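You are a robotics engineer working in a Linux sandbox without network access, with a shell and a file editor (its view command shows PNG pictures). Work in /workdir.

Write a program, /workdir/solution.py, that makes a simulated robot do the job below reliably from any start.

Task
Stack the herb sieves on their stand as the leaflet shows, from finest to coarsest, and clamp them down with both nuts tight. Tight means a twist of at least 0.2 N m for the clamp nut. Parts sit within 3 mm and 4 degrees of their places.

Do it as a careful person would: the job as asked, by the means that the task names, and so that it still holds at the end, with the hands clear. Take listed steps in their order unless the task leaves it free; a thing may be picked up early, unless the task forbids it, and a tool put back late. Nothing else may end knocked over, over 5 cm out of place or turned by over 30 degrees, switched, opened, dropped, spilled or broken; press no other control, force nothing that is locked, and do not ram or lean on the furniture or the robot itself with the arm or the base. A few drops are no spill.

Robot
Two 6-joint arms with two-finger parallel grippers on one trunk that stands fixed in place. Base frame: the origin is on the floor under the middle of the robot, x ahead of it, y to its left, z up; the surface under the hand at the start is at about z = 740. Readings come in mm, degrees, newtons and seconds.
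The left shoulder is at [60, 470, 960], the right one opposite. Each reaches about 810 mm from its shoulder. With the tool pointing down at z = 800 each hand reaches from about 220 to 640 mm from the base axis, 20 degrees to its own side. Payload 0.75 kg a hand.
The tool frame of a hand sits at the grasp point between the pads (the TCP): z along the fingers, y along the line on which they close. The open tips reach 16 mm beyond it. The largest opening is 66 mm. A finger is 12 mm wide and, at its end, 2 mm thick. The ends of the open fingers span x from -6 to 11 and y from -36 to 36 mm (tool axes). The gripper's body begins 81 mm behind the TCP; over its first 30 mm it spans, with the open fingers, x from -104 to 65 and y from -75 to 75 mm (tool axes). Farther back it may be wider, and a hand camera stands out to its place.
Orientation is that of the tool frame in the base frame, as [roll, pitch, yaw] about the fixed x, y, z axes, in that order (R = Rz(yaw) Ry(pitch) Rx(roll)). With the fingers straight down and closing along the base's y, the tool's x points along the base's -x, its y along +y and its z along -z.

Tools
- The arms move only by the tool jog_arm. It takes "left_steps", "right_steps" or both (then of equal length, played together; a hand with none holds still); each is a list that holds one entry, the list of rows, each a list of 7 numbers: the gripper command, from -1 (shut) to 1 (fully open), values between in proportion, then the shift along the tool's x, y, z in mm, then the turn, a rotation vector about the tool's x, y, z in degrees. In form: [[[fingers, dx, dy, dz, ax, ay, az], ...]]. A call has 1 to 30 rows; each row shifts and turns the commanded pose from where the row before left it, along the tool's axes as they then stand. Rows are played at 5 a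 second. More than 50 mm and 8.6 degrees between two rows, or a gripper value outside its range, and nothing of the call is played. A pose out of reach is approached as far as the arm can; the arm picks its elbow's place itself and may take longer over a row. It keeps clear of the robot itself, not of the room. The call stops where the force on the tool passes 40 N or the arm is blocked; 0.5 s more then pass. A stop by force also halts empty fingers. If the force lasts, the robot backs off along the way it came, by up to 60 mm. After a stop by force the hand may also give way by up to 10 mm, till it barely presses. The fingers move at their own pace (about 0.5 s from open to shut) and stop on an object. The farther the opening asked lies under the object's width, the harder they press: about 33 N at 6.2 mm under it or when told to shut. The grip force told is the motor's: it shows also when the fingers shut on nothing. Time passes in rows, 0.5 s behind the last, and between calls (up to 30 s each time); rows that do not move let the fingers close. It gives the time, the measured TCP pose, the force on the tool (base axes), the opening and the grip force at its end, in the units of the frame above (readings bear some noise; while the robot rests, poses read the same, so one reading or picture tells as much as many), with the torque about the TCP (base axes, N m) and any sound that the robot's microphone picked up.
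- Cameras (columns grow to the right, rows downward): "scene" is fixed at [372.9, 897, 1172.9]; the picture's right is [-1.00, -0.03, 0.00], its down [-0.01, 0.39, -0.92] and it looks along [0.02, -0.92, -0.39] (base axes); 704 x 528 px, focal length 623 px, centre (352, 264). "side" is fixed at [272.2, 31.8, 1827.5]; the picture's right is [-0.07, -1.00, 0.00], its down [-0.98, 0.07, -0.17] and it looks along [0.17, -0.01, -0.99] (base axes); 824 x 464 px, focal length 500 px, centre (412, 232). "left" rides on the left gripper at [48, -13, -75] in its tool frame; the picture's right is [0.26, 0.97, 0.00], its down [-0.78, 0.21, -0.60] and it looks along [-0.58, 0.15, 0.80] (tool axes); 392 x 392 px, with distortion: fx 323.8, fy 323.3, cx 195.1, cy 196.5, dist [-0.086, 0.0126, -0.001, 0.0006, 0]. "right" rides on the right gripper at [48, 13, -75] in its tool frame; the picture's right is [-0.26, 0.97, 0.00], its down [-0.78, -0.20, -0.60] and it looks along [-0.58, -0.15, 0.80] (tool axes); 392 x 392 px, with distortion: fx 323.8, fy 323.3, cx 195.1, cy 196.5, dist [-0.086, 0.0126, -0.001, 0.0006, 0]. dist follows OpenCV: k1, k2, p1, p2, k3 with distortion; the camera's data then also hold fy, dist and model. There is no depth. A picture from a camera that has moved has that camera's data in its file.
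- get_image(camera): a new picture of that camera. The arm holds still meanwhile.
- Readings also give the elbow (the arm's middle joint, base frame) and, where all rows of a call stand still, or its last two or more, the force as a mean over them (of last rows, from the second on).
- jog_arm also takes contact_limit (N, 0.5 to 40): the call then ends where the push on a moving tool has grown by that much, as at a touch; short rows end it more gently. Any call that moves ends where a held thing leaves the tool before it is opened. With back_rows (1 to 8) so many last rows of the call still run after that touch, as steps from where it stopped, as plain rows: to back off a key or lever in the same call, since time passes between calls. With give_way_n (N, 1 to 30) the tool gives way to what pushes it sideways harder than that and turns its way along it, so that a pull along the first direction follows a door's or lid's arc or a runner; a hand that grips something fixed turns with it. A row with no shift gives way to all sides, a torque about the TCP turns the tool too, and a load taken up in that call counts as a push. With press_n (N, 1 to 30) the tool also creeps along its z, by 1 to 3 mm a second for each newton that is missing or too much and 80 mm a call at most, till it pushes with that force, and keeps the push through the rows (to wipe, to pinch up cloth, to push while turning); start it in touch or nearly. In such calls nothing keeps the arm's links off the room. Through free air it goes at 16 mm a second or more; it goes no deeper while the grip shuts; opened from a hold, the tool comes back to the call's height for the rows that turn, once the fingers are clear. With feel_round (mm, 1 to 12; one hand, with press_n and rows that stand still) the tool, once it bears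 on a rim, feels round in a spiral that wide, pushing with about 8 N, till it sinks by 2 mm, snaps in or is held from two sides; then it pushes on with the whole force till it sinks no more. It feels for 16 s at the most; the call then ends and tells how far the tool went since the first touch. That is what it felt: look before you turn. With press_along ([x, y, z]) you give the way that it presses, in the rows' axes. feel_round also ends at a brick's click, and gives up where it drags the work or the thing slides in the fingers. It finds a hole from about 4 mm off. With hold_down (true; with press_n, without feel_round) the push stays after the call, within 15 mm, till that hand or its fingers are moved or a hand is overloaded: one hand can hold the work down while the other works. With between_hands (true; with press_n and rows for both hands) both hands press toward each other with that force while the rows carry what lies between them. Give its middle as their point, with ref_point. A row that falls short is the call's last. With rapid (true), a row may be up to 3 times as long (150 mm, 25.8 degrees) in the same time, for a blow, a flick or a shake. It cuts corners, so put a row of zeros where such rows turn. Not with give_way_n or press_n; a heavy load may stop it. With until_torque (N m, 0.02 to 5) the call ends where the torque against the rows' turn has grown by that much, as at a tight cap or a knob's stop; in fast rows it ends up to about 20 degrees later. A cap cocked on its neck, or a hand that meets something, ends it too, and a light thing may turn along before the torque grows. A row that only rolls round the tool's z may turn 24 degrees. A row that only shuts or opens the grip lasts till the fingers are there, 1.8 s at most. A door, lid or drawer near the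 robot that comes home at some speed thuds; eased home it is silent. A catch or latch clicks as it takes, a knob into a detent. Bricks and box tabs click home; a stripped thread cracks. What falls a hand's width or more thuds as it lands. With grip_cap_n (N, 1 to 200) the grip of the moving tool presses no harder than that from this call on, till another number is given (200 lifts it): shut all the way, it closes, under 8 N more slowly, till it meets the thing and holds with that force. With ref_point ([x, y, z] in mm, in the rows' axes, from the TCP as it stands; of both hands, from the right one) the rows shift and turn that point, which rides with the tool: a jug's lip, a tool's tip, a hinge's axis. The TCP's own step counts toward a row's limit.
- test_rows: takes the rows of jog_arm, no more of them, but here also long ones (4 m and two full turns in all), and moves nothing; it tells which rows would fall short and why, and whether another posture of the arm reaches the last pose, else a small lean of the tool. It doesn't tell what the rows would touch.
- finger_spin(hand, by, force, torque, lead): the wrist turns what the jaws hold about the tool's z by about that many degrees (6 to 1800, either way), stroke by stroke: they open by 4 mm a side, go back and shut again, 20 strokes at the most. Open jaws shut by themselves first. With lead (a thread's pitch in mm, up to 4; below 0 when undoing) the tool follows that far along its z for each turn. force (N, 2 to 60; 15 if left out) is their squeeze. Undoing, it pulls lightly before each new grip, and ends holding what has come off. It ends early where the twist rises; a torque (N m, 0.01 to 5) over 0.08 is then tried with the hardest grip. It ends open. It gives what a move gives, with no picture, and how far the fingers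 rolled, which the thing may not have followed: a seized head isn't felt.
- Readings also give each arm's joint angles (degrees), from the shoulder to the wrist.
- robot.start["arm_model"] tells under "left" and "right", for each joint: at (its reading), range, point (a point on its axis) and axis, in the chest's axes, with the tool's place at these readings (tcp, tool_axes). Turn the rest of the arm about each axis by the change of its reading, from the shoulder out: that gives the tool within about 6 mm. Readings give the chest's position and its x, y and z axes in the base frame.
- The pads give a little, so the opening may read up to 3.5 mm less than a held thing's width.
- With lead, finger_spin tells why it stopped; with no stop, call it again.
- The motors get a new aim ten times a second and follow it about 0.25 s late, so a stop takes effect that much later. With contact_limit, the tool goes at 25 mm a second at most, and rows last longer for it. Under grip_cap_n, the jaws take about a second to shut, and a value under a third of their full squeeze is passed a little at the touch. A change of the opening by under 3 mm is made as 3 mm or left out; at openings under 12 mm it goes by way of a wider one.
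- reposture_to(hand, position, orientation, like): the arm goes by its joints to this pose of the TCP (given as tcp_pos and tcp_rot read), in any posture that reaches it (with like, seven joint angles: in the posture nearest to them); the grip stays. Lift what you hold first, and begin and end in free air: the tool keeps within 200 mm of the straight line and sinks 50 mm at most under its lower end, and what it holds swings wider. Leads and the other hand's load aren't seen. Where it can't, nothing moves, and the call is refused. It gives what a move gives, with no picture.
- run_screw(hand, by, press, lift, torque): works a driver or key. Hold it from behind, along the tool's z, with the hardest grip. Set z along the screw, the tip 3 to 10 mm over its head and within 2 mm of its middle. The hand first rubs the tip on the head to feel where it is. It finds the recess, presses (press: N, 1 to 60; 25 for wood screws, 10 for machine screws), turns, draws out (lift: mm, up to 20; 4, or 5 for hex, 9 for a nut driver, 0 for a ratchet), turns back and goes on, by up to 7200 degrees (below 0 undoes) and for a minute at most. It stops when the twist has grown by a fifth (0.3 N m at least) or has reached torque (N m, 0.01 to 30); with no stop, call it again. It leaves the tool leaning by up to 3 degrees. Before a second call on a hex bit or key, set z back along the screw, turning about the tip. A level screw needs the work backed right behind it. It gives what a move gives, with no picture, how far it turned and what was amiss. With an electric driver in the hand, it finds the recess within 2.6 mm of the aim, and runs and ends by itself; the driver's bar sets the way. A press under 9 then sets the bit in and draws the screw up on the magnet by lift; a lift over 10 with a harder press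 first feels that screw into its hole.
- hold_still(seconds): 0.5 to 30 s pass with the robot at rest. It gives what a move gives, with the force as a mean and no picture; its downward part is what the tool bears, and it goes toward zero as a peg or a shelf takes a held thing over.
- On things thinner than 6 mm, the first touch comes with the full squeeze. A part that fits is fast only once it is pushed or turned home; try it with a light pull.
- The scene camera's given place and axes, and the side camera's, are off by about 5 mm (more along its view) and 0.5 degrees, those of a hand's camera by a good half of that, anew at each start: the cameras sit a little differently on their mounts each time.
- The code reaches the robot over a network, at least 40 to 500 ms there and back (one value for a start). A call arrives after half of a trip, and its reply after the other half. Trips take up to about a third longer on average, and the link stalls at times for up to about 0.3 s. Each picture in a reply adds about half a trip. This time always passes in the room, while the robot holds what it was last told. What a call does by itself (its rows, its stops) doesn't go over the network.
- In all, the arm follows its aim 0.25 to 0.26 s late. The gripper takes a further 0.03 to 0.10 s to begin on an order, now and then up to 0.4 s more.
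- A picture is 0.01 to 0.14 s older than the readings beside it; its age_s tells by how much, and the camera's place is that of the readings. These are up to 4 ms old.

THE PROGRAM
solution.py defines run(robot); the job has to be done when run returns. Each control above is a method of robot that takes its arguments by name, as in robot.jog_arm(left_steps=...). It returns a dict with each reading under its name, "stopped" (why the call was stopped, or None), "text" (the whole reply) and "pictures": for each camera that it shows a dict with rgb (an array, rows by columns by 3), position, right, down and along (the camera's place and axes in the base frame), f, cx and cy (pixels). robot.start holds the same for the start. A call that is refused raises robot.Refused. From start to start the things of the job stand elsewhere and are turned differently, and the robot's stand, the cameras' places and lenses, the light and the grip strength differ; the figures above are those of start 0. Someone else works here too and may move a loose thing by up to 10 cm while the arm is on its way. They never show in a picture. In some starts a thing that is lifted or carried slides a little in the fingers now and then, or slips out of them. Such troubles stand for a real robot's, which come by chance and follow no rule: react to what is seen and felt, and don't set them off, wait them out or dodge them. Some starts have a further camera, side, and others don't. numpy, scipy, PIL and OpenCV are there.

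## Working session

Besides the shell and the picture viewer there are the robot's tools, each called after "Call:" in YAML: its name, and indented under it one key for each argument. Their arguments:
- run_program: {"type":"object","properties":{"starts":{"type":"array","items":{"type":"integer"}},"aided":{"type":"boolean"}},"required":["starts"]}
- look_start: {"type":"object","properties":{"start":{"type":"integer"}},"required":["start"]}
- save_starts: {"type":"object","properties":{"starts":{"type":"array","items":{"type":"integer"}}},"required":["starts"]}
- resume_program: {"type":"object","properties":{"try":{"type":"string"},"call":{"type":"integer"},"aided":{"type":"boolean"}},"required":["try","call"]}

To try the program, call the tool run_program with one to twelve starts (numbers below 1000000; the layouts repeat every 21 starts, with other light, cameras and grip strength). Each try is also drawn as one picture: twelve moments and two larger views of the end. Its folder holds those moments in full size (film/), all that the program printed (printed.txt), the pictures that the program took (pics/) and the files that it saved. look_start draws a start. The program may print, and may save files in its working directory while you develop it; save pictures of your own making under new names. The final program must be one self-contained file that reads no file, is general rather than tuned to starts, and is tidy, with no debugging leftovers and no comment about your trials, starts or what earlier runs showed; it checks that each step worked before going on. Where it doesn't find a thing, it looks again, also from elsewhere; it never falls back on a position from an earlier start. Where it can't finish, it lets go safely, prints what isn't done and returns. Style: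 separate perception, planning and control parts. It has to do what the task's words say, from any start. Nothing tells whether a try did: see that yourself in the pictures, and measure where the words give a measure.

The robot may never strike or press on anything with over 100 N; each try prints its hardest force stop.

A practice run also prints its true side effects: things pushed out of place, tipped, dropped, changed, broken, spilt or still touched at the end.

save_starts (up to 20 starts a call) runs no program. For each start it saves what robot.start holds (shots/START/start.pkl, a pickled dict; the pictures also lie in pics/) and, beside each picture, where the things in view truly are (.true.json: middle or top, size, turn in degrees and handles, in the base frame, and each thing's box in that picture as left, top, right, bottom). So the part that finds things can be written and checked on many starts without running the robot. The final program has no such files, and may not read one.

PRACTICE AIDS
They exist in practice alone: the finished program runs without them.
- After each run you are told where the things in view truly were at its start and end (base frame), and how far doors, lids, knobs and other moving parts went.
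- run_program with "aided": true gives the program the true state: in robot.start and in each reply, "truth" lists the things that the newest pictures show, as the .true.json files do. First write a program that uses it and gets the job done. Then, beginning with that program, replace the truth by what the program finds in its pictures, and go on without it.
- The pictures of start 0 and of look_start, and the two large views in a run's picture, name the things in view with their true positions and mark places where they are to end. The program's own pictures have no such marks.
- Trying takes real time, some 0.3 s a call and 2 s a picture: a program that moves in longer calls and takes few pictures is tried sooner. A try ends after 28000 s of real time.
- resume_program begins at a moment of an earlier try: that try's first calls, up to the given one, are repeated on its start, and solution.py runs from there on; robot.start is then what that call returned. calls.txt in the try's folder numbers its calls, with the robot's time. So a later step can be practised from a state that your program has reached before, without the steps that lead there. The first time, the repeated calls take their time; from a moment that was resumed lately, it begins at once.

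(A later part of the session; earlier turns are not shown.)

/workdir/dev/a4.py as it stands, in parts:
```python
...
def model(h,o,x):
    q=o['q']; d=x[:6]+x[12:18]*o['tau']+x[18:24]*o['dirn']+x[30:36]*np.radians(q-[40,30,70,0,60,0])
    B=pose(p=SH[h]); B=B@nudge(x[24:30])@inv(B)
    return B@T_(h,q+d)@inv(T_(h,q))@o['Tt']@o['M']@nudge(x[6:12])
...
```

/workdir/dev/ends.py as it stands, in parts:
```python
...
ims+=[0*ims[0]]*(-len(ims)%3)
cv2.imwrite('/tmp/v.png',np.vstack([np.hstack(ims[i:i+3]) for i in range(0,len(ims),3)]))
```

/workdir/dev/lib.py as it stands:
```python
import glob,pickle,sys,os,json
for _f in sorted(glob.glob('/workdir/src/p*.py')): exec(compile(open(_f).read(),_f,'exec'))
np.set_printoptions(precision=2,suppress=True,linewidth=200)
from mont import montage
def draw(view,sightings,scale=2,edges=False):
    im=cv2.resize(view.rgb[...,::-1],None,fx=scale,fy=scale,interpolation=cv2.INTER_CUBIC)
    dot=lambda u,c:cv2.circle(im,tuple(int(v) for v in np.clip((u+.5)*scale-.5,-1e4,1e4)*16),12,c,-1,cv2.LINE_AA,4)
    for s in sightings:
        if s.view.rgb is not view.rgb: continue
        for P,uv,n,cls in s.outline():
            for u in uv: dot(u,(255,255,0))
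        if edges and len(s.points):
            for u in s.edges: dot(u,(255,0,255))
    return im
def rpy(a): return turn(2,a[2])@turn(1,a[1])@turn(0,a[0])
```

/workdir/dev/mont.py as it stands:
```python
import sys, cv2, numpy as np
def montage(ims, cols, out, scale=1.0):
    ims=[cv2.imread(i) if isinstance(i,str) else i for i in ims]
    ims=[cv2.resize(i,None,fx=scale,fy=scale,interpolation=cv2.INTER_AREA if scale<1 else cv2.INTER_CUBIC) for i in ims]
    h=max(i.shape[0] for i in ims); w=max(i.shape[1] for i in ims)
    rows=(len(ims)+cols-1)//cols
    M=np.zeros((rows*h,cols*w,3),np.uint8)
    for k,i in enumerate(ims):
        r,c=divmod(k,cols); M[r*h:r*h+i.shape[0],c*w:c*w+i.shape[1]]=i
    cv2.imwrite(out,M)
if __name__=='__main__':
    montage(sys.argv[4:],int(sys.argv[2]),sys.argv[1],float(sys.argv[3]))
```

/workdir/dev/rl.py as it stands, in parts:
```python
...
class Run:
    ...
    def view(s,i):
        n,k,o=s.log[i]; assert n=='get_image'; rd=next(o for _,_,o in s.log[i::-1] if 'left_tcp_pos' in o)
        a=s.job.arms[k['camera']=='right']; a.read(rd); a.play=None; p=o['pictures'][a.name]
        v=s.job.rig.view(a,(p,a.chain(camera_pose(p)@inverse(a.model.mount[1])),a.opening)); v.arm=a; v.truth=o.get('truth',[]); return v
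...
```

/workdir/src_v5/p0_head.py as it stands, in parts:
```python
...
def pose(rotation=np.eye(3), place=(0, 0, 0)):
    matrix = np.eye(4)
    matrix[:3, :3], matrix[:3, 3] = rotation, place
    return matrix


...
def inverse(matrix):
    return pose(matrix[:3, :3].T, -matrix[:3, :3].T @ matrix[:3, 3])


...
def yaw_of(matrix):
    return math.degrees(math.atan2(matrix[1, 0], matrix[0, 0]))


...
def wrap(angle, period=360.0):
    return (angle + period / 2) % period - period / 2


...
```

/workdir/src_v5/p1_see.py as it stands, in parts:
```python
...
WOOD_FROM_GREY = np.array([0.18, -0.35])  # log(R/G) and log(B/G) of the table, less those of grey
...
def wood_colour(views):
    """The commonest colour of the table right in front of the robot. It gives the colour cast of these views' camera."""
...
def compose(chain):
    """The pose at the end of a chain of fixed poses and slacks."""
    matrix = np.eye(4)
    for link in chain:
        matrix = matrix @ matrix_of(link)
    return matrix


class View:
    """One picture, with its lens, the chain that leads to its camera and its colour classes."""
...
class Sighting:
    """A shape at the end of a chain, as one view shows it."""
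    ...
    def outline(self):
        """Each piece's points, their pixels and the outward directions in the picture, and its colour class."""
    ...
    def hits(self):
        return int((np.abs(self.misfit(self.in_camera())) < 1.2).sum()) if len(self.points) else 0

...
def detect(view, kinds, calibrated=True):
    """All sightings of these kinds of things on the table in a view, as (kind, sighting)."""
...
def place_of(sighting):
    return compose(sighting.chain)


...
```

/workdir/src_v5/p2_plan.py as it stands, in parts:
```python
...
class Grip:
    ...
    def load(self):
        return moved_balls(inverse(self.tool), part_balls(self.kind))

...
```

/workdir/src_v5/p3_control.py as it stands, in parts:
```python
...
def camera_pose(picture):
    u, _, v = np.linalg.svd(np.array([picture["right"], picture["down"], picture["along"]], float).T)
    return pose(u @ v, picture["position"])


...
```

```bash
cd /workdir && sed -n 900,935p solution.py && grep -n "def camera_pose" -A6 solution.py && grep -n "class Arm" -A60 solution.py | sed -n 1,75p; cat dev/replay.py; cat dev/wrap.py | head -80
```

```text
    """One arm's true geometry: the nominal one with the errors that the calibration finds."""

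    def __init__(self, side, chest, mount):
        self.side, self.nominal_shoulder = side, chest + SHOULDER * [1, side, 1]
        self.base = Slack(20, 10, 10, 0, 0, 0)
        self.zeros = [Slack(0, 0, 0, *np.eye(3)[axis] * spread) for axis, spread in zip(JOINT_AXES, (1, 0.7, 0.7, 4, 4, 4))]
        self.mount = [Slack(2.5, 2.5, 2.5, 0.3, 0.3, 0.3), mount]
        self.body = body_balls(side)

    def slacks(self):
        return [self.base, *self.zeros, self.mount[0]]

    def shoulder(self):
        return self.nominal_shoulder + self.base.value[:3]

    def offsets(self):
        return np.array([zero.value[3 + axis] for zero, axis in zip(self.zeros, JOINT_AXES)])

    def chain(self, read_joints, read_tool, play):
        """The chain to the tool for one reading. Play is the slack that the calibration leaves in that posture."""
        chain = [shift(*self.nominal_shoulder), self.base]
        for link, axis, angle, zero in zip(LINKS, JOINT_AXES, read_joints, self.zeros):
            chain += [link @ turn(axis, angle), zero]
        finer = inverse(forward(self.nominal_shoulder, read_joints)) @ read_tool
        return chain + [FLANGE, play, shift(z=HAND) @ finer]

    def tool(self, joints):
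        return forward(self.shoulder(), joints)

    def solve(self, tool, spare=0.0):
        """The true joints for a tool pose, or None where they would come within spare of their limits."""
        joints = backward(self.shoulder(), tool)
        if joints is None:
            return None
        read = joints - self.offsets()
        return joints if (read > JOINT_LOW + spare).all() and (read < JOINT_HIGH - spare).all() else None
1409:def camera_pose(picture):
1410-    u, _, v = np.linalg.svd(np.array([picture["right"], picture["down"], picture["along"]], float).T)
1411-    return pose(u @ v, picture["position"])
1412-
1413-
1414-class Friction:
1415-    """How far the command must lead each joint: a bias, and a width in the direction of motion. A Kalman filter."""
1437:class Arm:
1438-    """One arm's readings and the pose last commanded. Postures and poses given to it are true ones, not read ones."""
1439-
1440-    def __init__(self, name, start):
1441-        mount = inverse(read_pose(start, name)) @ camera_pose(start["pictures"][name])
1442-        self.name, self.friction = name, Friction()
1443-        self.model = Kinematics(1 if name == "left" else -1, np.array(start["chest position"], float), mount)
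1444-        self.read(start)
1445-        self.command, self.asked_opening, self.directions = self.read_tool, WIDE_OPEN, np.zeros(6)
1446-        self.wood, self.play = WOOD_FROM_GREY, None
1447-
1448-    def read(self, reply):
1449-        self.read_tool, self.opening = read_pose(reply, self.name), reply[f"{self.name}_opening"]
1450-        self.read_joints = backward(self.model.nominal_shoulder, self.read_tool)
1451-        if self.read_joints is None:
1452-            side = self.model.side
1453-            self.read_joints = np.delete(reply[f"{self.name}_joint angles"], 2) * [-side, 1, 1, -side, 1, -side]
1454-
1455-    def joints(self):
1456-        return self.read_joints + self.model.offsets()
1457-
1458-    def tool(self):
1459-        return self.model.tool(self.joints())
1460-
1461-    def balls(self):
1462-        return np.vstack(self.model.balls(self.joints(), self.opening))
1463-
1464-    def finger_hulls(self):
1465-        return [transform(self.tool(), finger_hull(self.opening, side)) for side in (1, -1)]
1466-
1467-    def chain(self, read_tool):
1468-        """The chain to the tool. Pictures taken while the arm stays put share one play."""
1469-        self.play = self.play or Slack(0.7, 0.7, 0.7, 0.16, 0.16, 0.16)
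1470-        return self.model.chain(self.read_joints, read_tool, self.play)
1471-
1472-    def row(self, step=(0,) * 6):
1473-        return [2 * self.asked_opening / WIDE_OPEN - 1, *map(float, step)]
1474-
1475-    def rows(self, postures):
1476-        """The rows that take the arm through these postures, each joint's command leading it by its friction."""
1477-        rows, before, self.play = [], self.joints(), None
1478-        for joints in postures:
1479-            self.directions, before = np.clip((joints - before) / 0.02, -1, 1), joints
1480-            asked = forward(self.model.nominal_shoulder, joints - self.model.offsets() + self.friction.lead(self.directions))
1481-            step = inverse(self.command) @ asked
1482-            parts = 1 + int(max(np.linalg.norm(step[:3, 3]) / 49, np.linalg.norm(rotation_vector(step)) / 8.5))
1483-            for left in range(parts, 0, -1):
1484-                step = inverse(self.command) @ asked
1485-                step = np.r_[step[:3, 3], rotation_vector(step)] / left
1486-                rows.append(self.row(step))
1487-                self.command = self.command @ nudge(step)
1488-        return rows
1489-
1490-    def learn(self, travel):
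1491-        """After a move in free air, compares the command with the reading."""
1492-        asked = backward(self.model.nominal_shoulder, self.command)
1493-        self.friction.forget(0.04 + min(0.5, 0.01 * travel))
1494-        if asked is None or np.abs(asked - self.read_joints - self.friction.lead(self.directions)).max() > 3.0:
1495-            self.restart(self.directions)
1496-        else:
1497-            self.friction.learn(asked - self.read_joints, self.directions)
"""Feeds a log's replies to solution.py for as long as it makes the same kinds of calls."""
import sys,runpy,os,pickle,shutil
run=sys.argv[1]; log=pickle.load(open(f'/workdir/runs/{run}/log.pkl','rb'))
class End(BaseException): pass
class R:
    Refused=type('Refused',(Exception,),{}); start=log[0][2]; i=0
    def __getattr__(s,n):
        def f(**k):
            s.i+=1
            if s.i>=len(log) or log[s.i][0]!=n or k.get('camera')!=log[s.i][1].get('camera'): raise End(f'diverged at {s.i}: {n}')
            return log[s.i][2]
        return f
shutil.rmtree('/tmp/rp',ignore_errors=True); os.makedirs('/tmp/rp'); os.chdir('/tmp/rp')
try: runpy.run_path('/workdir/solution.py')['run'](R())
except End as e: print(e)


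# ======================= development wrapper =======================
import sys as _sys, pickle as _pickle, traceback as _traceback, time as _time
class _Log:
    def __init__(s, robot): s.r=robot; s.start=robot.start; s.log=[('start',{},robot.start)]; s.Refused=robot.Refused; s.truth=None
    def __getattr__(s,n):
        if n.startswith('__'): raise AttributeError(n)
        f=getattr(s.r,n)
        def g(**k):
            o=f(**k); s.log.append((n,k,o))
            if 'truth' in o and n=='get_image': s.truth=o['truth']
            return o
        return g
_run=run
def run(robot):
    global ROBOT
    np.set_printoptions(precision=1, suppress=True, linewidth=200)
    ROBOT=_Log(robot); t=_time.process_time()
    try: _run(ROBOT)
    except Exception: print(_traceback.format_exc()[-(200 if isinstance(_sys.exc_info()[1],Failure) else 900):])
    finally:
        _pickle.dump(ROBOT.log,open('log.pkl','wb'))
        print('calls',len(ROBOT.log)-1,'pics',sum(n=='get_image' for n,_,_ in ROBOT.log),'cpu',round(_time.process_time()-t))
_NAME={'pan':'catch pan','lid':'sieve lid','bar':'clamp bar','nut':'clamp nut','stand':'sieve stand',**{c:c+' sieve' for c in SIEVES}}
_MID={'pan':13,'lid':13.5,'bar':15.5,'nut':9,'stand':107,**{c:13 for c in SIEVES}}
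def _true(kind,place):
    c=transform(place,[0,0,_MID[kind]]); T=[t for t in ROBOT.truth or [] if t['name']==_NAME[kind]]
    if not T: return None,None
    t=min(T,key=lambda t:np.linalg.norm(c-t['centre'])); return c-t['centre'],t
def report(tag,kind,sightings,place,kind2=None,place2=None):
    e,t=_true(kind,place); line=f'  {tag} {kind} '+' '.join(f'{s.hits()}/{s.expected}' for s in sightings[:1])+f' all {sum(s.hits() for s in sightings)}/{sum(s.expected for s in sightings)}'
    if kind2:
        e2,t2=_true(kind2,place2); line+=f' rel {place[:3,3]-place2[:3,3]} lean {lean_of(inverse(place2)@place):.1f}'
        if t and t2: line+=f' | err {e-e2} tilt {t["tilt"]}'
    elif t: line+=f' | err {e} at {t["centre"]} tilt {t["tilt"]}'
    open('report.txt','a').write(f'{len(ROBOT.log)-1}'+line+'\n'); views=list({id(s.view.rgb):s.view for s in sightings}.values()); ims=[]
    for v in views:
        im=cv2.resize(v.rgb[...,::-1],None,fx=2,fy=2,interpolation=cv2.INTER_CUBIC)
        dot=lambda u,c:cv2.circle(im,tuple(int(x) for x in np.clip((u+.5)*2-.5,-1e4,1e4)*16),14,c,-1,cv2.LINE_AA,4)
        for s in sightings:
            if s.view.rgb is v.rgb:
                for _,uv,_,_ in s.outline():
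                    for u in uv[s.view.shows(uv)] if len(uv) else []: dot(u,(255,255,0))
                for u in (s.edges if len(s.points) else []): dot(u,(255,0,255))
        ims.append(im)
    cv2.imwrite(f'r{len(ROBOT.log)-1:04d}_{tag}_{kind}.jpg',np.hstack(ims),[cv2.IMWRITE_JPEG_QUALITY,80])
def _plain(o):
    if isinstance(o,np.ndarray): return {'__a':o.tolist()}
    return o
class _P(_pickle.Pickler):
    def persistent_id(s,o):
        if o is ROBOT: return 'robot'
        if isinstance(o,type) and globals().get(o.__name__) is o: return 'c:'+o.__name__
class _U(_pickle.Unpickler):
    def persistent_load(s,i): return ROBOT if i=='robot' else globals()[i[2:]]
def checkpoint(job):
    import io,zlib
    b=io.BytesIO(); _P(b,2).dump(job); open(f'cp{len(ROBOT.log)-1:04d}.bin','wb').write(zlib.compress(b.getvalue()))
    note('cp')
def note(*a):
    open('report.txt','a').write(f'{len(ROBOT.log)-1} # '+' '.join(map(str,a))+'\n')
    pass
def begin(robot):
    import io,zlib,base64
    if 'RESUME' in globals():
        return _U(io.BytesIO(zlib.decompress(base64.b64decode(RESUME[min(RESUME,key=lambda t:math.dist(t,robot.start['left_tcp_pos'] if 'left_tcp_pos' in robot.start else list(robot.start['pictures'].values())[0]['position']))])))).load()
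    job=Job(robot); job.done=0
    return job
```

```bash
cd /workdir/dev && cat > b1.py <<'E'
from lib import *
import json
d='/workdir/runs/039_start111/pics/'
names=['163_right','165_right','167_left','170_right','172_right','174_left','176_right','178_right','181_right','183_left','185_right']
ims=[]
def mk(n):
    j=json.load(open(d+n+'.json')); j['rgb']=cv2.imread(d+n+'.png')[...,::-1].copy()
    side=1 if 'left' in n else -1
    cam=camera_pose(j)
    m=pose(np.array([[0.26*side,0.97,0],[-0.78,0.21*side,-0.6],[-0.58,0.15*side,0.8]]).T,(48,-13*side,-75))
    u,_,v=np.linalg.svd(m[:3,:3]); m[:3,:3]=u@v
    hand=cam@inverse(m)
    return j,[hand],[m]
raw={n:mk(n) for n in names}
for n in names:
    j,h,m=raw[n]
    same=[View(raw[k][0],WOOD_FROM_GREY,raw[k][1],raw[k][2],66) for k in names if k.split('_')[1]==n.split('_')[1]]
    v=View(j,wood_colour(same),h,m,66)
    f=detect(v,['bar'],calibrated=False)
    for k,s in f:
        p=place_of(s); print(n,p[:3,3],round(yaw_of(p),1),s.hits(),s.expected,sum(len(x[0]) for x in s.outline()))
    im=draw(v,[s for _,s in f],1); cv2.putText(im,n,(5,20),0,0.6,(0,0,255),2); ims.append(im)
montage(ims,4,'/tmp/v.png')
E
python3 b1.py
```

```text
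163_right [ 389.58 -249.2   730.58] 130.3 66 72 92
165_right [ 402.64 -239.73  722.46] 127.7 65 92 92
170_right [ 389.63 -249.66  730.85] 130.3 67 74 92
172_right [ 397.16 -237.7   737.25] 130.0 67 80 92
176_right [ 389.44 -249.19  730.51] 130.5 67 74 92
178_right [ 397.04 -236.9   739.1 ] 130.7 51 69 92
181_right [ 392.03 -240.49  735.9 ] 130.4 68 88 92
185_right [ 389.59 -249.47  730.33] 130.3 65 72 92
```

View /tmp/v.png

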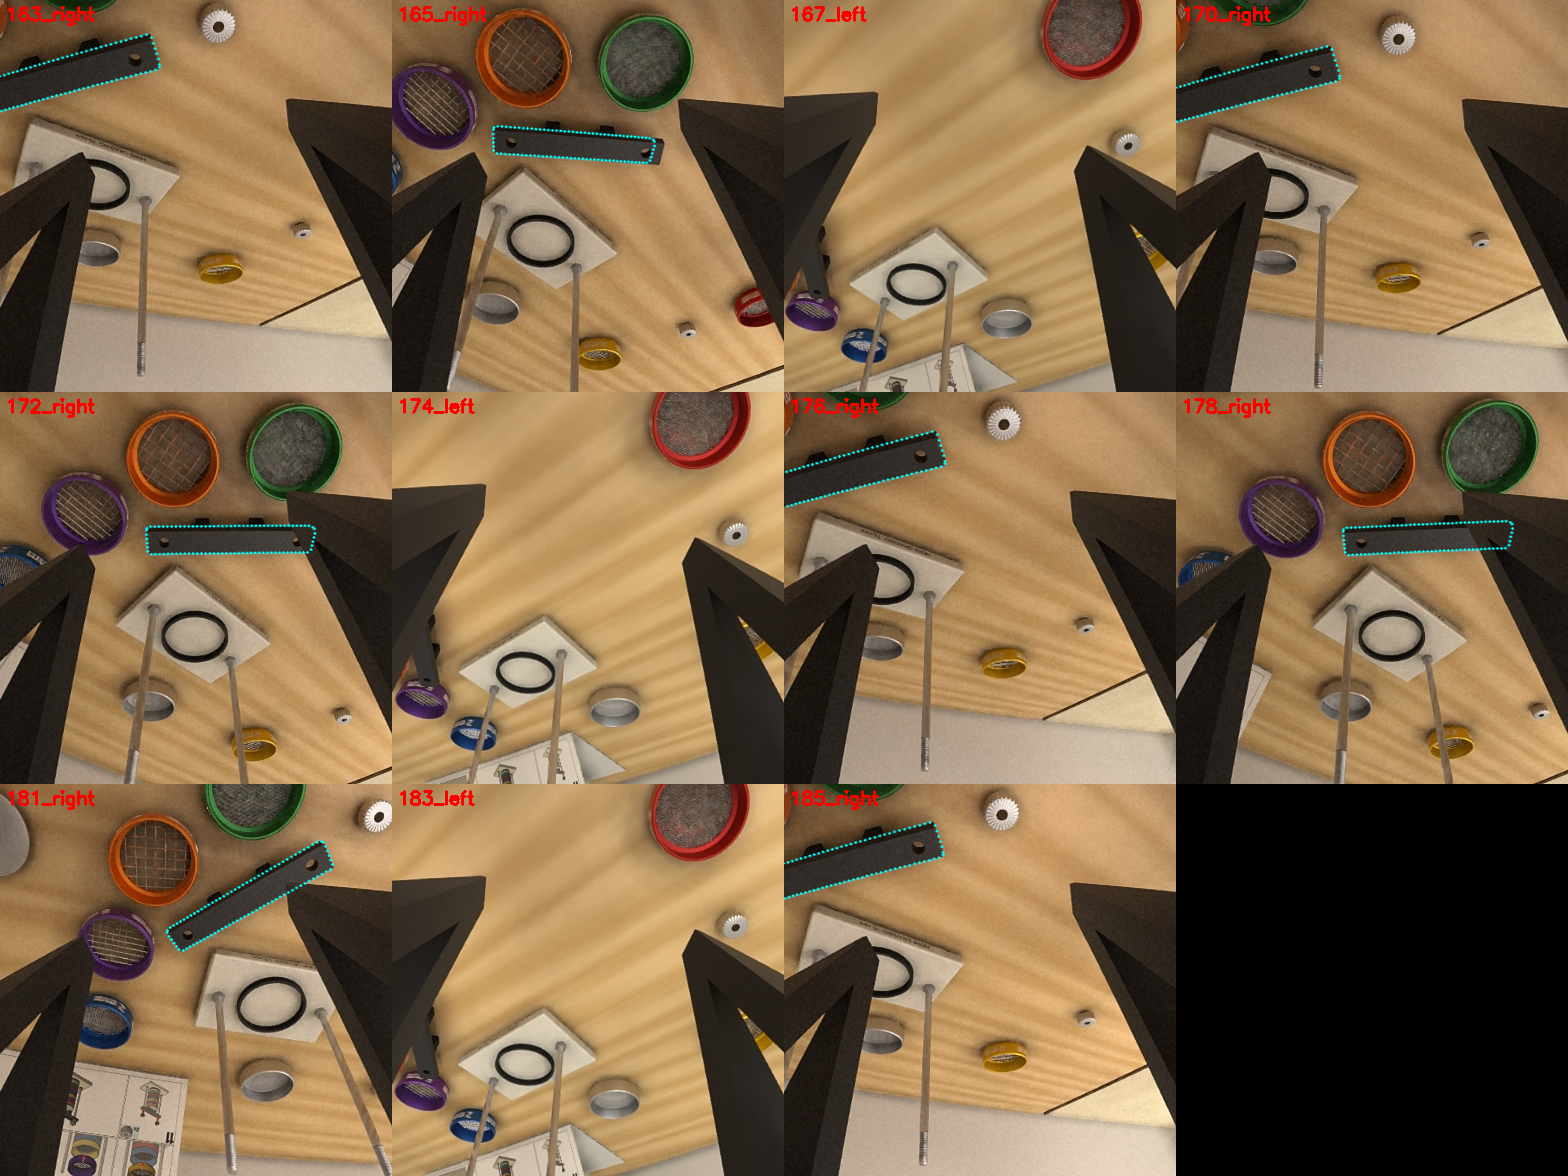

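```bash
cd /workdir && ls -d runs/*/log.pkl | tail -40 | tr '\n' ' '; nproc; ls runs/036_start24 | head -30 | tr '\n' ' '; cat dev/rl.py; python3 - <<'E'
import pickle
log=pickle.load(open('/workdir/runs/036_start24/log.pkl','rb'))
for n,k,o in log:
    if n=='get_image':
        print(o.keys()); print([t for t in o.get('truth',[]) if 'bar' in t['name']]); break
E
```

```text
runs/024_start19/log.pkl runs/025_start0/log.pkl runs/026_start17/log.pkl runs/027_start0/log.pkl runs/028_start17/log.pkl runs/029_start1/log.pkl runs/029_start10/log.pkl runs/029_start2/log.pkl runs/029_start3/log.pkl runs/029_start5/log.pkl runs/029_start6/log.pkl runs/030_start2/log.pkl runs/030_start4/log.pkl runs/030_start6/log.pkl runs/031_start1/log.pkl runs/031_start6/log.pkl runs/031_start7/log.pkl runs/031_start8/log.pkl runs/032_start22/log.pkl runs/032_start28/log.pkl runs/033_start30/log.pkl runs/033_start31/log.pkl runs/033_start32/log.pkl runs/033_start33/log.pkl runs/033_start34/log.pkl runs/034_start35/log.pkl runs/034_start36/log.pkl runs/034_start37/log.pkl runs/034_start38/log.pkl runs/034_start39/log.pkl runs/035_start21/log.pkl runs/035_start24/log.pkl runs/035_start26/log.pkl runs/035_start40/log.pkl runs/035_start41/log.pkl runs/036_start24/log.pkl runs/036_start26/log.pkl runs/036_start44/log.pkl runs/036_start46/log.pkl runs/037_start46/log.pkl 2
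calls.txt cp0059.bin cp0118.bin cp0149.bin cp0186.bin cp0224.bin cp0255.bin cp0298.bin cp0340.bin cp0383.bin cp0439.bin cp0475.bin cp0510.bin cp0547.bin cp0632.bin cp0755.bin cp0782.bin cp0800.bin cp0809.bin cp0811.bin film film.png log.pkl pics printed.txt r0065_confirm_bar.jpg r0073_hand_bar.jpg r0084_confirm_pan.jpg r0091_hand_pan.jpg r0108_stand_stand.jpg """Loads a logged run with the calibration of its first checkpoint."""
from lib import *
import lib,io,zlib
NAME={'pan':'catch pan','lid':'sieve lid','bar':'clamp bar','nut':'clamp nut','stand':'sieve stand',**{c:c+' sieve' for c in SIEVES}}
MID={'pan':13,'lid':13.5,'bar':15.5,'nut':9,'stand':107,**{c:13 for c in SIEVES}}
class U(pickle.Unpickler):
    def persistent_load(s,i): return None if i=='robot' else lib.__dict__[i[2:]]
def cp(path): return U(io.BytesIO(zlib.decompress(open(path,'rb').read()))).load()
class Run:
    def __init__(s,run,base=None):
        s.dir=f'/workdir/runs/{run}'; s.log=pickle.load(open(s.dir+'/log.pkl','rb'))
        s.job=cp(base or sorted(glob.glob(s.dir+'/cp*.bin'))[0])
        s.reports=[(int(f[1:5]),*f[6:-4].split('_')) for f in sorted(os.listdir(s.dir)) if f.endswith('.jpg')]
    def view(s,i):
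        n,k,o=s.log[i]; assert n=='get_image'; rd=next(o for _,_,o in s.log[i::-1] if 'left_tcp_pos' in o)
        a=s.job.arms[k['camera']=='right']; a.read(rd); a.play=None; p=o['pictures'][a.name]
        v=s.job.rig.view(a,(p,a.chain(camera_pose(p)@inverse(a.model.mount[1])),a.opening)); v.arm=a; v.truth=o.get('truth',[]); return v
    def true(s,i,kind,near=None):
        for n,k,o in s.log[i::-1]:
            T=[t for t in o.get('truth',[]) if t['name']==NAME[kind]] if n in('get_image','start') else []
            if T: return T[0] if near is None else min(T,key=lambda t:np.linalg.norm(near-t['centre']))
def mid(kind,place): return transform(place,[0,0,MID[kind]])
dict_keys(['stopped', 'text', 'taken', 'truth', 'pictures'])
[{'name': 'clamp bar', 'centre': [411.0, 57.0, 755.0], 'size': [160.0, 24.0, 31.0], 'yaw': -103.0, 'tilt': 0, 'foot_top_z': [740.0, 771.0]}]
```

```bash
cd /workdir/dev && cat > b2.py <<'E'
"""Caches calibrated views in which the bar lies on the table, with the truth."""
from rl import *
out=[]
for run in sorted(os.listdir('/workdir/runs')):
    if not (run[:3] in ('033','034','035','036','037') and os.path.exists(f'/workdir/runs/{run}/log.pkl')): continue
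    try: R=Run(run)
    except Exception as e: print(run,e); continue
    c=0
    for i,(n,k,o) in enumerate(R.log):
        if n!='get_image' or k['camera'] not in('left','right') or 'truth' not in o: continue
        T=[t for t in o['truth'] if t['name']=='clamp bar']
        if T and abs(T[0]['centre'][2]-755.3)>1.5: continue
        v=R.view(i)
        if v.opening<60 or compose(v.chain)[2,3]<900: continue
        if not T and i>200: continue
        p=o['pictures'][v.arm.name]
        out.append((run,i,p,v.arm.wood,compose(v.hand),compose(v.arm.model.mount),v.opening,T[0] if T else None)); c+=1
    print(run,c)
pickle.dump(out,open('/tmp/barviews.pkl','wb'))
E
python3 b2.py
cat > b3.py <<'E'
from lib import *
import time
D=pickle.load(open('/tmp/barviews.pkl','rb')); res=[]; t0=time.process_time(); bad=[]
for run,i,p,wood,h,m,op,T in D:
    v=View(p,wood,[h],[m],op)
    f=detect(v,['bar'])
    if not f: res.append((run,i,None)); continue
    s=max((s for _,s in f),key=Sighting.hits); P=place_of(s)
    if T is None: print('no truth',run,i,P[:3,3]); continue
    e=P[:3,:3].T@(P[:3,3]-T['centre']); res.append((run,i,e[0],e[1],wrap(yaw_of(P)-T['yaw'],180),s.hits(),s.expected))
    if np.hypot(e[0],e[1])>6: 
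        im=draw(v,[s],1); cv2.putText(im,f'{run[:3]}{run[9:]} {i} {e[0]:.0f} {e[1]:.0f}',(5,20),0,0.6,(0,0,255),2); bad.append(im)
F=np.array([r[2:] for r in res if r[2] is not None])
print('views',len(D),'found',len(F),'cpu',time.process_time()-t0)
for th in (3,6,10,15): print(th,'along',(abs(F[:,0])>th).sum(),'across',(abs(F[:,1])>th).sum())
if bad: montage(bad[:20],5,'/tmp/v.png',0.8)
E
python3 b3.py
```

```text
033_start30 66
033_start31 74
033_start32 76
033_start33 95
033_start34 64
034_start35 71
034_start36 68
034_start37 75
034_start38 73
034_start39 70
035_start21 69
035_start24 77
035_start26 33
035_start40 73
035_start41 71
036_start24 86
036_start26 79
036_start44 81
036_start46 75
037_start46 list index out of range
views 1376 found 162 cpu 57.582689135
3 along 127 across 121
6 along 104 across 98
10 along 91 across 83
15 along 82 across 79
```

View /tmp/v.png

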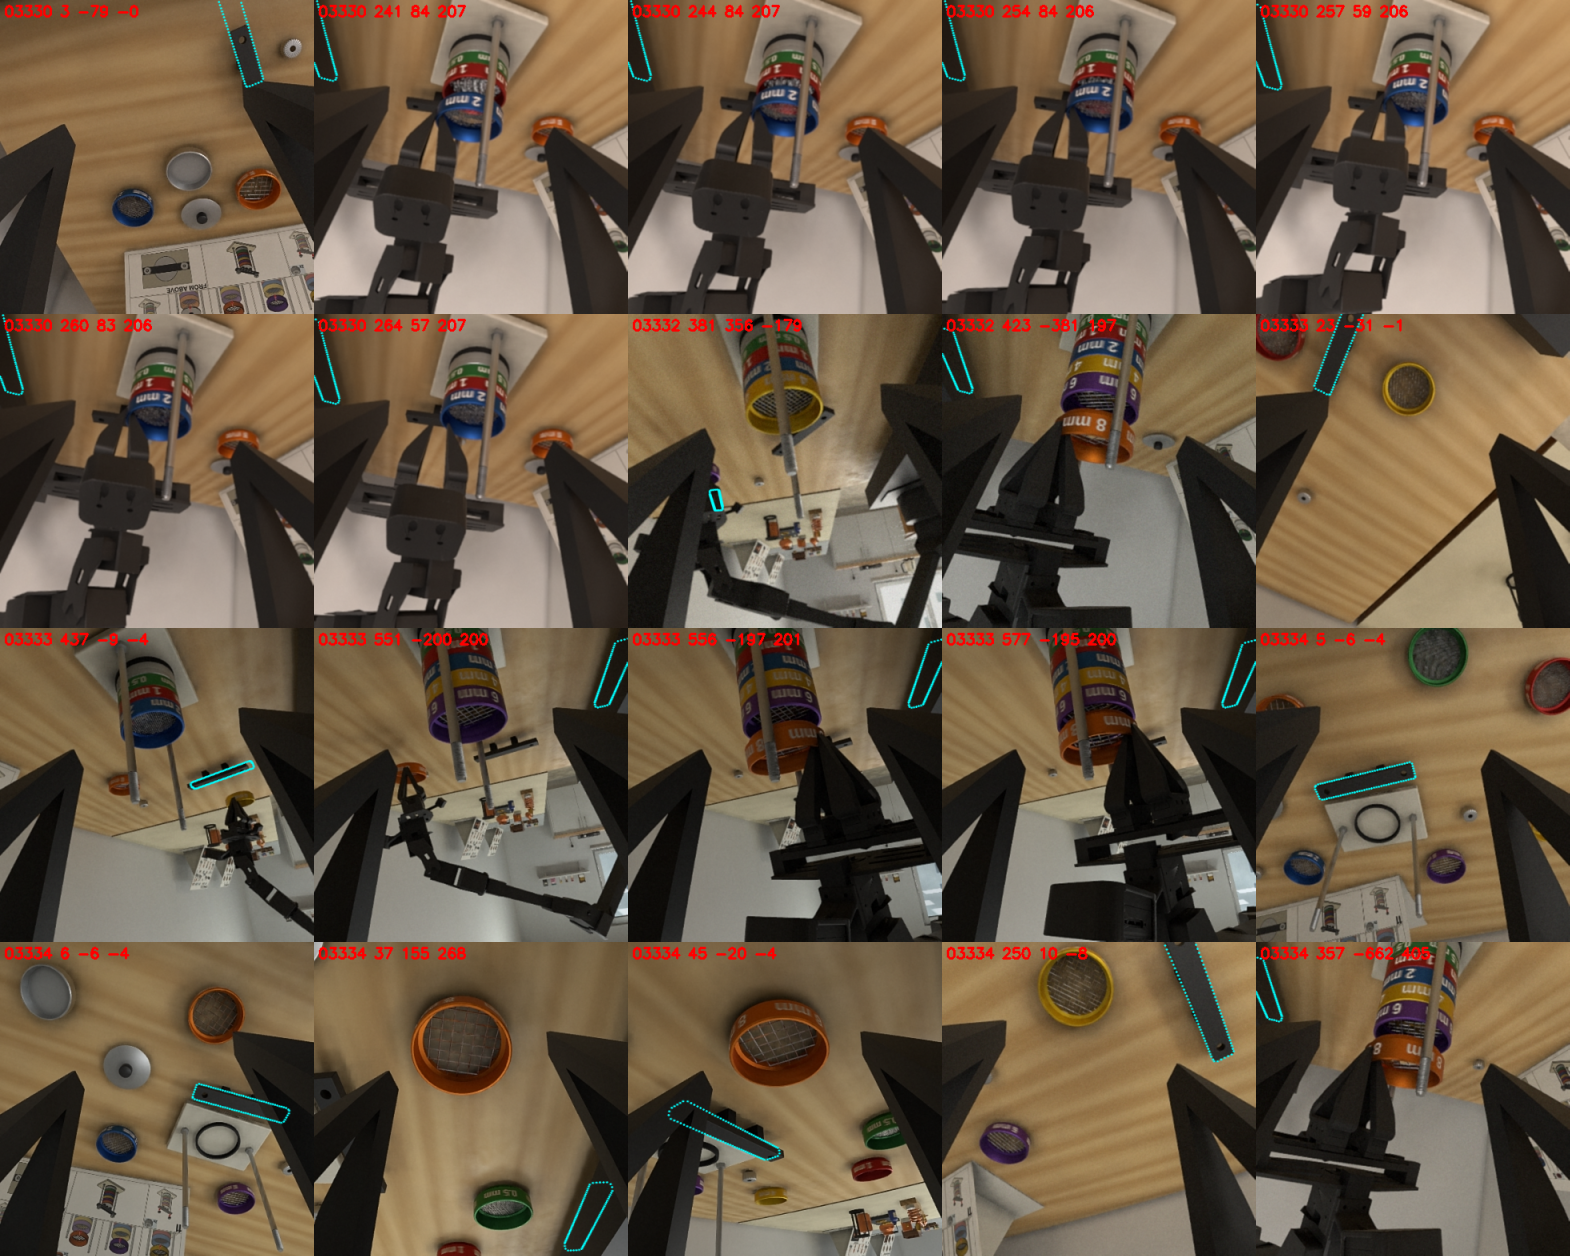

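```bash
cd /workdir && grep -n "^class Thing" -A150 solution.py | sed -n 1,150p; cd dev; cat > b4.py <<'E'
from lib import *
D=pickle.load(open('/tmp/barviews.pkl','rb')); ims=[]
for run,i,p,wood,h,m,op,T in D:
    if (run,i) in (('033_start30',241),('033_start33',551),('033_start34',37),('033_start30',3)):
        v=View(p,wood,[h],[m],op); f=detect(v,['bar'])
        for _,s in f: print(run,i,place_of(s)[:3,3],s.hits(),s.expected)
        im=draw(v,[s for _,s in f],2,True); ims.append((255*(im/255.)**0.6).astype(np.uint8))
montage(ims,2,'/tmp/v.png',0.9)
E
python3 b4.py
```

```text
979:class Thing:
980-    def __init__(self, kind, place):
981-        self.kind, self.place = kind, place
982-        self.aim = None if kind in ("stand", "nut") else shift(z=LEVELS[kind])  # its pose on the stand, to be
983-        self.seat, self.lost = None, False  # and that pose once it is there
984-        self.failed = collections.Counter()  # how often each arm and grip has failed to bring it there
985-
986-    def on_table(self):
987-        return self.place[2, 3] < TABLE + SKIRT_HEIGHT
988-
989-    def posts(self):
990-        """Upright cylinders (x, y, radius, top) that cover the thing."""
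991-        if self.kind == "bar":
992-            posts = [(x, 0, 15, BAR_TOP) for x in range(-70, 71, 14)]
993-        elif self.kind == "stand":
994-            posts = [(x, y, 26, PLATE_TOP + 2) for x in range(-57, 58, 19) for y in (-30, 30)]
995-            posts += [(side * x, y, radius, PLATE_TOP + 2)
996-                      for x, y, radius in ((57, 0, 26), (73, 46, 11), (73, -46, 11)) for side in (1, -1)]
997-            posts += [(0, 0, SEAT_RADIUS, SEAT_TOP)] + [(x, 0, ROD_RADIUS, ROD_TOP) for x in (-ROD_OFFSET, ROD_OFFSET)]
998-        elif self.kind == "lid":
999-            posts = [(0, 0, RING_RADIUS, LID_TOP), (0, 0, KNOB_RADIUS, KNOB_TOP)]
1000-        else:
1001-            posts = [(0, 0, NUT_RADIUS, NUT_HEIGHT) if self.kind == "nut" else (0, 0, RING_RADIUS, RING_HEIGHT)]
1002-        posts = np.array(posts, float)
1003-        return np.c_[transform(level(self.place), posts[:, :3] * [1, 1, 0])[:, :2], posts[:, 2], posts[:, 3] + self.place[2, 3]]
1004-
1005-
1006-def posts_of(things):
1007-    return np.vstack([thing.posts() for thing in things] + [[(-1e4, 0, 1, 0)]])
1008-
1009-
1010-def gap_to_posts(balls, posts):
1011-    aside = np.hypot(balls[:, None, 0] - posts[:, 0], balls[:, None, 1] - posts[:, 1]) - posts[:, 2]
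1012-    above = balls[:, None, 2] - posts[:, 3]
1013-    return (np.where((aside > 0) & (above > 0), np.hypot(aside, above), np.maximum(aside, above)) - balls[:, None, 3]).min()
1014-
1015-
1016-def gap_between(balls, others):
1017-    return (np.linalg.norm(balls[:, None, :3] - others[:, :3], axis=2) - balls[:, None, 3] - others[:, 3]).min()
1018-
1019-
1020-class World:
1021-    """The things found so far, and which of the table is known to be clear."""
1022-
1023-    def __init__(self):
1024-        self.things = []
1025-        self.to_edge, self.to_tall = 0 * GRID[..., 0], OPEN_GROUND - GRID[..., 0]  # distances over the grid
1026-        self.keep_clear = []  # where the stand is to pass
1027-
1028-    def one(self, kind):
1029-        return next((thing for thing in self.things if thing.kind == kind), None)
1030-
1031-    def stack(self):
1032-        """The things on the stand, from the top down."""
1033-        return sorted((thing for thing in self.things if thing.seat is not None), key=lambda thing: -thing.seat[2, 3])
1034-
1035-    def loose(self):
1036-        """The parts that are not on the stand yet."""
1037-        return [thing for thing in self.things if thing.kind != "stand" and thing.seat is None]
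1038-
1039-    def place_stand(self, place):
1040-        self.one("stand").place = level(place)
1041-        for thing in self.stack():
1042-            thing.place = level(place) @ thing.seat
1043-
1044-    def with_stand_at(self, place, ready_for=None):
1045-        """The world as it will be with the stand at another place, and maybe stacked up to where one part goes."""
1046-        later = copy.copy(self)
1047-        later.things = [thing if thing is ready_for else copy.copy(thing) for thing in self.things]
1048-        for thing in later.loose():
1049-            if ready_for and thing.aim[2, 3] < ready_for.aim[2, 3]:
1050-                thing.seat = thing.aim
1051-        later.place_stand(place)
1052-        return later
1053-
1054-    def map_table(self, views):
1055-        """Takes for table what was seen as wood or lies by a known thing. The rest may be tall, like the leaflet."""
1056-        floor = np.dstack([GRID, np.full(GRID.shape[:2], TABLE)])
1057-        clear = np.zeros(GRID.shape[:2], bool)
1058-        for view in views:
1059-            clear |= view.sees(floor) & (sample(cv2.blur(view.map("wood"), (5, 5)), view.pixels(floor)) > 0.7)
1060-        for x, y, radius, _ in posts_of(self.things):
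1061-            clear |= np.hypot(GRID[..., 0] - x, GRID[..., 1] - y) < radius + 15
1062-        unknown = ndimage.binary_opening(np.pad(~clear, 4, constant_values=True), np.ones((7, 7)))[4:-4, 4:-4]
1063-        self.to_edge = ndimage.distance_transform_edt(~unknown) * CELL
1064-        tall = unknown & (GRID[..., 0] > OPEN_GROUND)
1065-        self.to_tall = (ndimage.distance_transform_edt(~tall) - ndimage.distance_transform_edt(tall)) * CELL
1066-
1067-    def room(self, without):
1068-        """Over the grid, how far it is to the nearest thing or to the table's edge."""
1069-        posts = posts_of([thing for thing in self.things + self.keep_clear if thing is not without])
1070-        room = (np.linalg.norm(GRID[:, :, None] - posts[:, :2], axis=3) - posts[:, 2]).min(2)
1071-        return np.minimum(room, np.minimum(self.to_edge - CELL, GRID[..., 0] - PLATFORM_FRONT - 30))
1072-
1073-
1074-class Space:
1075-    """The room that one arm has: the world and the other arm, less the things that its fingers are to touch."""
1076-
1077-    def __init__(self, world, model, others, opening, load=None, touching=None, carried=None):
1078-        self.world, self.model, self.others, self.opening, self.load = world, model, others, opening, load
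1079-        things = [thing for thing in world.things if thing is not carried]
1080-        self.posts = posts_of(things)
1081-        rods = self.posts[self.posts[:, 2] == ROD_RADIUS]
1082-        self.finger_posts = np.vstack([posts_of([thing for thing in things if thing not in (touching or ())]), rods])
1083-        self.touches_table = touching is not None
1084-
1085-    def gap(self, joints, loaded=True):
1086-        """The least distance of the arm from anything."""
1087-        fingers, body = self.model.balls(joints, self.opening, self.load if loaded else None)
1088-        balls = np.vstack([fingers, body])
1089-        low = body if self.touches_table else balls
1090-        platform = np.maximum(balls[:, 0] - PLATFORM_FRONT, balls[:, 2] - self.model.nominal_shoulder[2] + PLATFORM_DROP)
1091-        heights = balls[:, 2:3] - TABLE
1092-        tall = np.maximum(self.world.to_tall[cell_of(balls[:, :2] - heights * [LEAN, 0])], heights[:, 0] - TALL)
1093-        gaps = [gap_to_posts(fingers, self.finger_posts), gap_to_posts(body, self.posts), (low[:, 2] - low[:, 3]).min() - TABLE,
1094-                (np.minimum(platform - 10, tall) - balls[:, 3]).min()]
1095-        if self.others is not None:
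1096-            gaps.append(gap_between(balls, self.others) - 15)
1097-        return min(gaps)
1098-
1099-    def cost(self, tools, least=4.0):
1100-        """How awkward a series of tool poses is; infinite if one is out of reach or too near to something.
1101-
1102-        At the first pose the load is where it belongs, and may touch.
1103-        """
1104-        postures = [self.model.solve(tool, JOINT_SPARE) for tool in tools]
1105-        if any(joints is None for joints in postures):
1106-            return math.inf
1107-        gap = math.inf
1108-        for joints in postures:
1109-            gap = min(gap, self.gap(joints, loaded=joints is not postures[0]))
1110-            if gap < least:
1111-                return math.inf
1112-        _, lift, bend, roll, pitch, spin = postures[0]
1113-        strain = np.array([1.8 * ramp(lift, 61, 69), 2.2 * ramp(bend, 62, 30), ramp(pitch, 35, 11), roll / 90, spin / 170])
1114-        return strain @ strain + 3 * ramp(gap, 24, 0) ** 2
1115-
1116-    def travel(self, start, end):
1117-        """About how far the hand moves between two postures."""
1118-        return float(np.linalg.norm((end - start) * [9, 8, 6, 2.5, 3.5, 2]))
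1119-
1120-    def route(self, start, goal, margin=22.0):
1121-        """The postures to pass on a clear way from start to goal, or None."""
1122-        ends = [(joints, self.gap(joints) - 2) for joints in (start, goal)]
1123-
1124-        def clear(a, b):
1125-            for t in np.linspace(0, 1, int(self.travel(a, b) / 18) + 2)[1:]:
1126-                joints = a + (b - a) * t
1127-                if self.gap(joints) < min(margin, *(gap + 0.12 * self.travel(end, joints) for end, gap in ends)):
1128-                    return False
033_start30 3 [ 290.92 -141.52  739.93] 29 51
033_start30 241 [161.46 -41.63 740.  ] 39 54
033_start33 551 [162.1  174.38 740.06] 40 71
033_start34 37 [166.3  191.83 740.  ] 39 68
```

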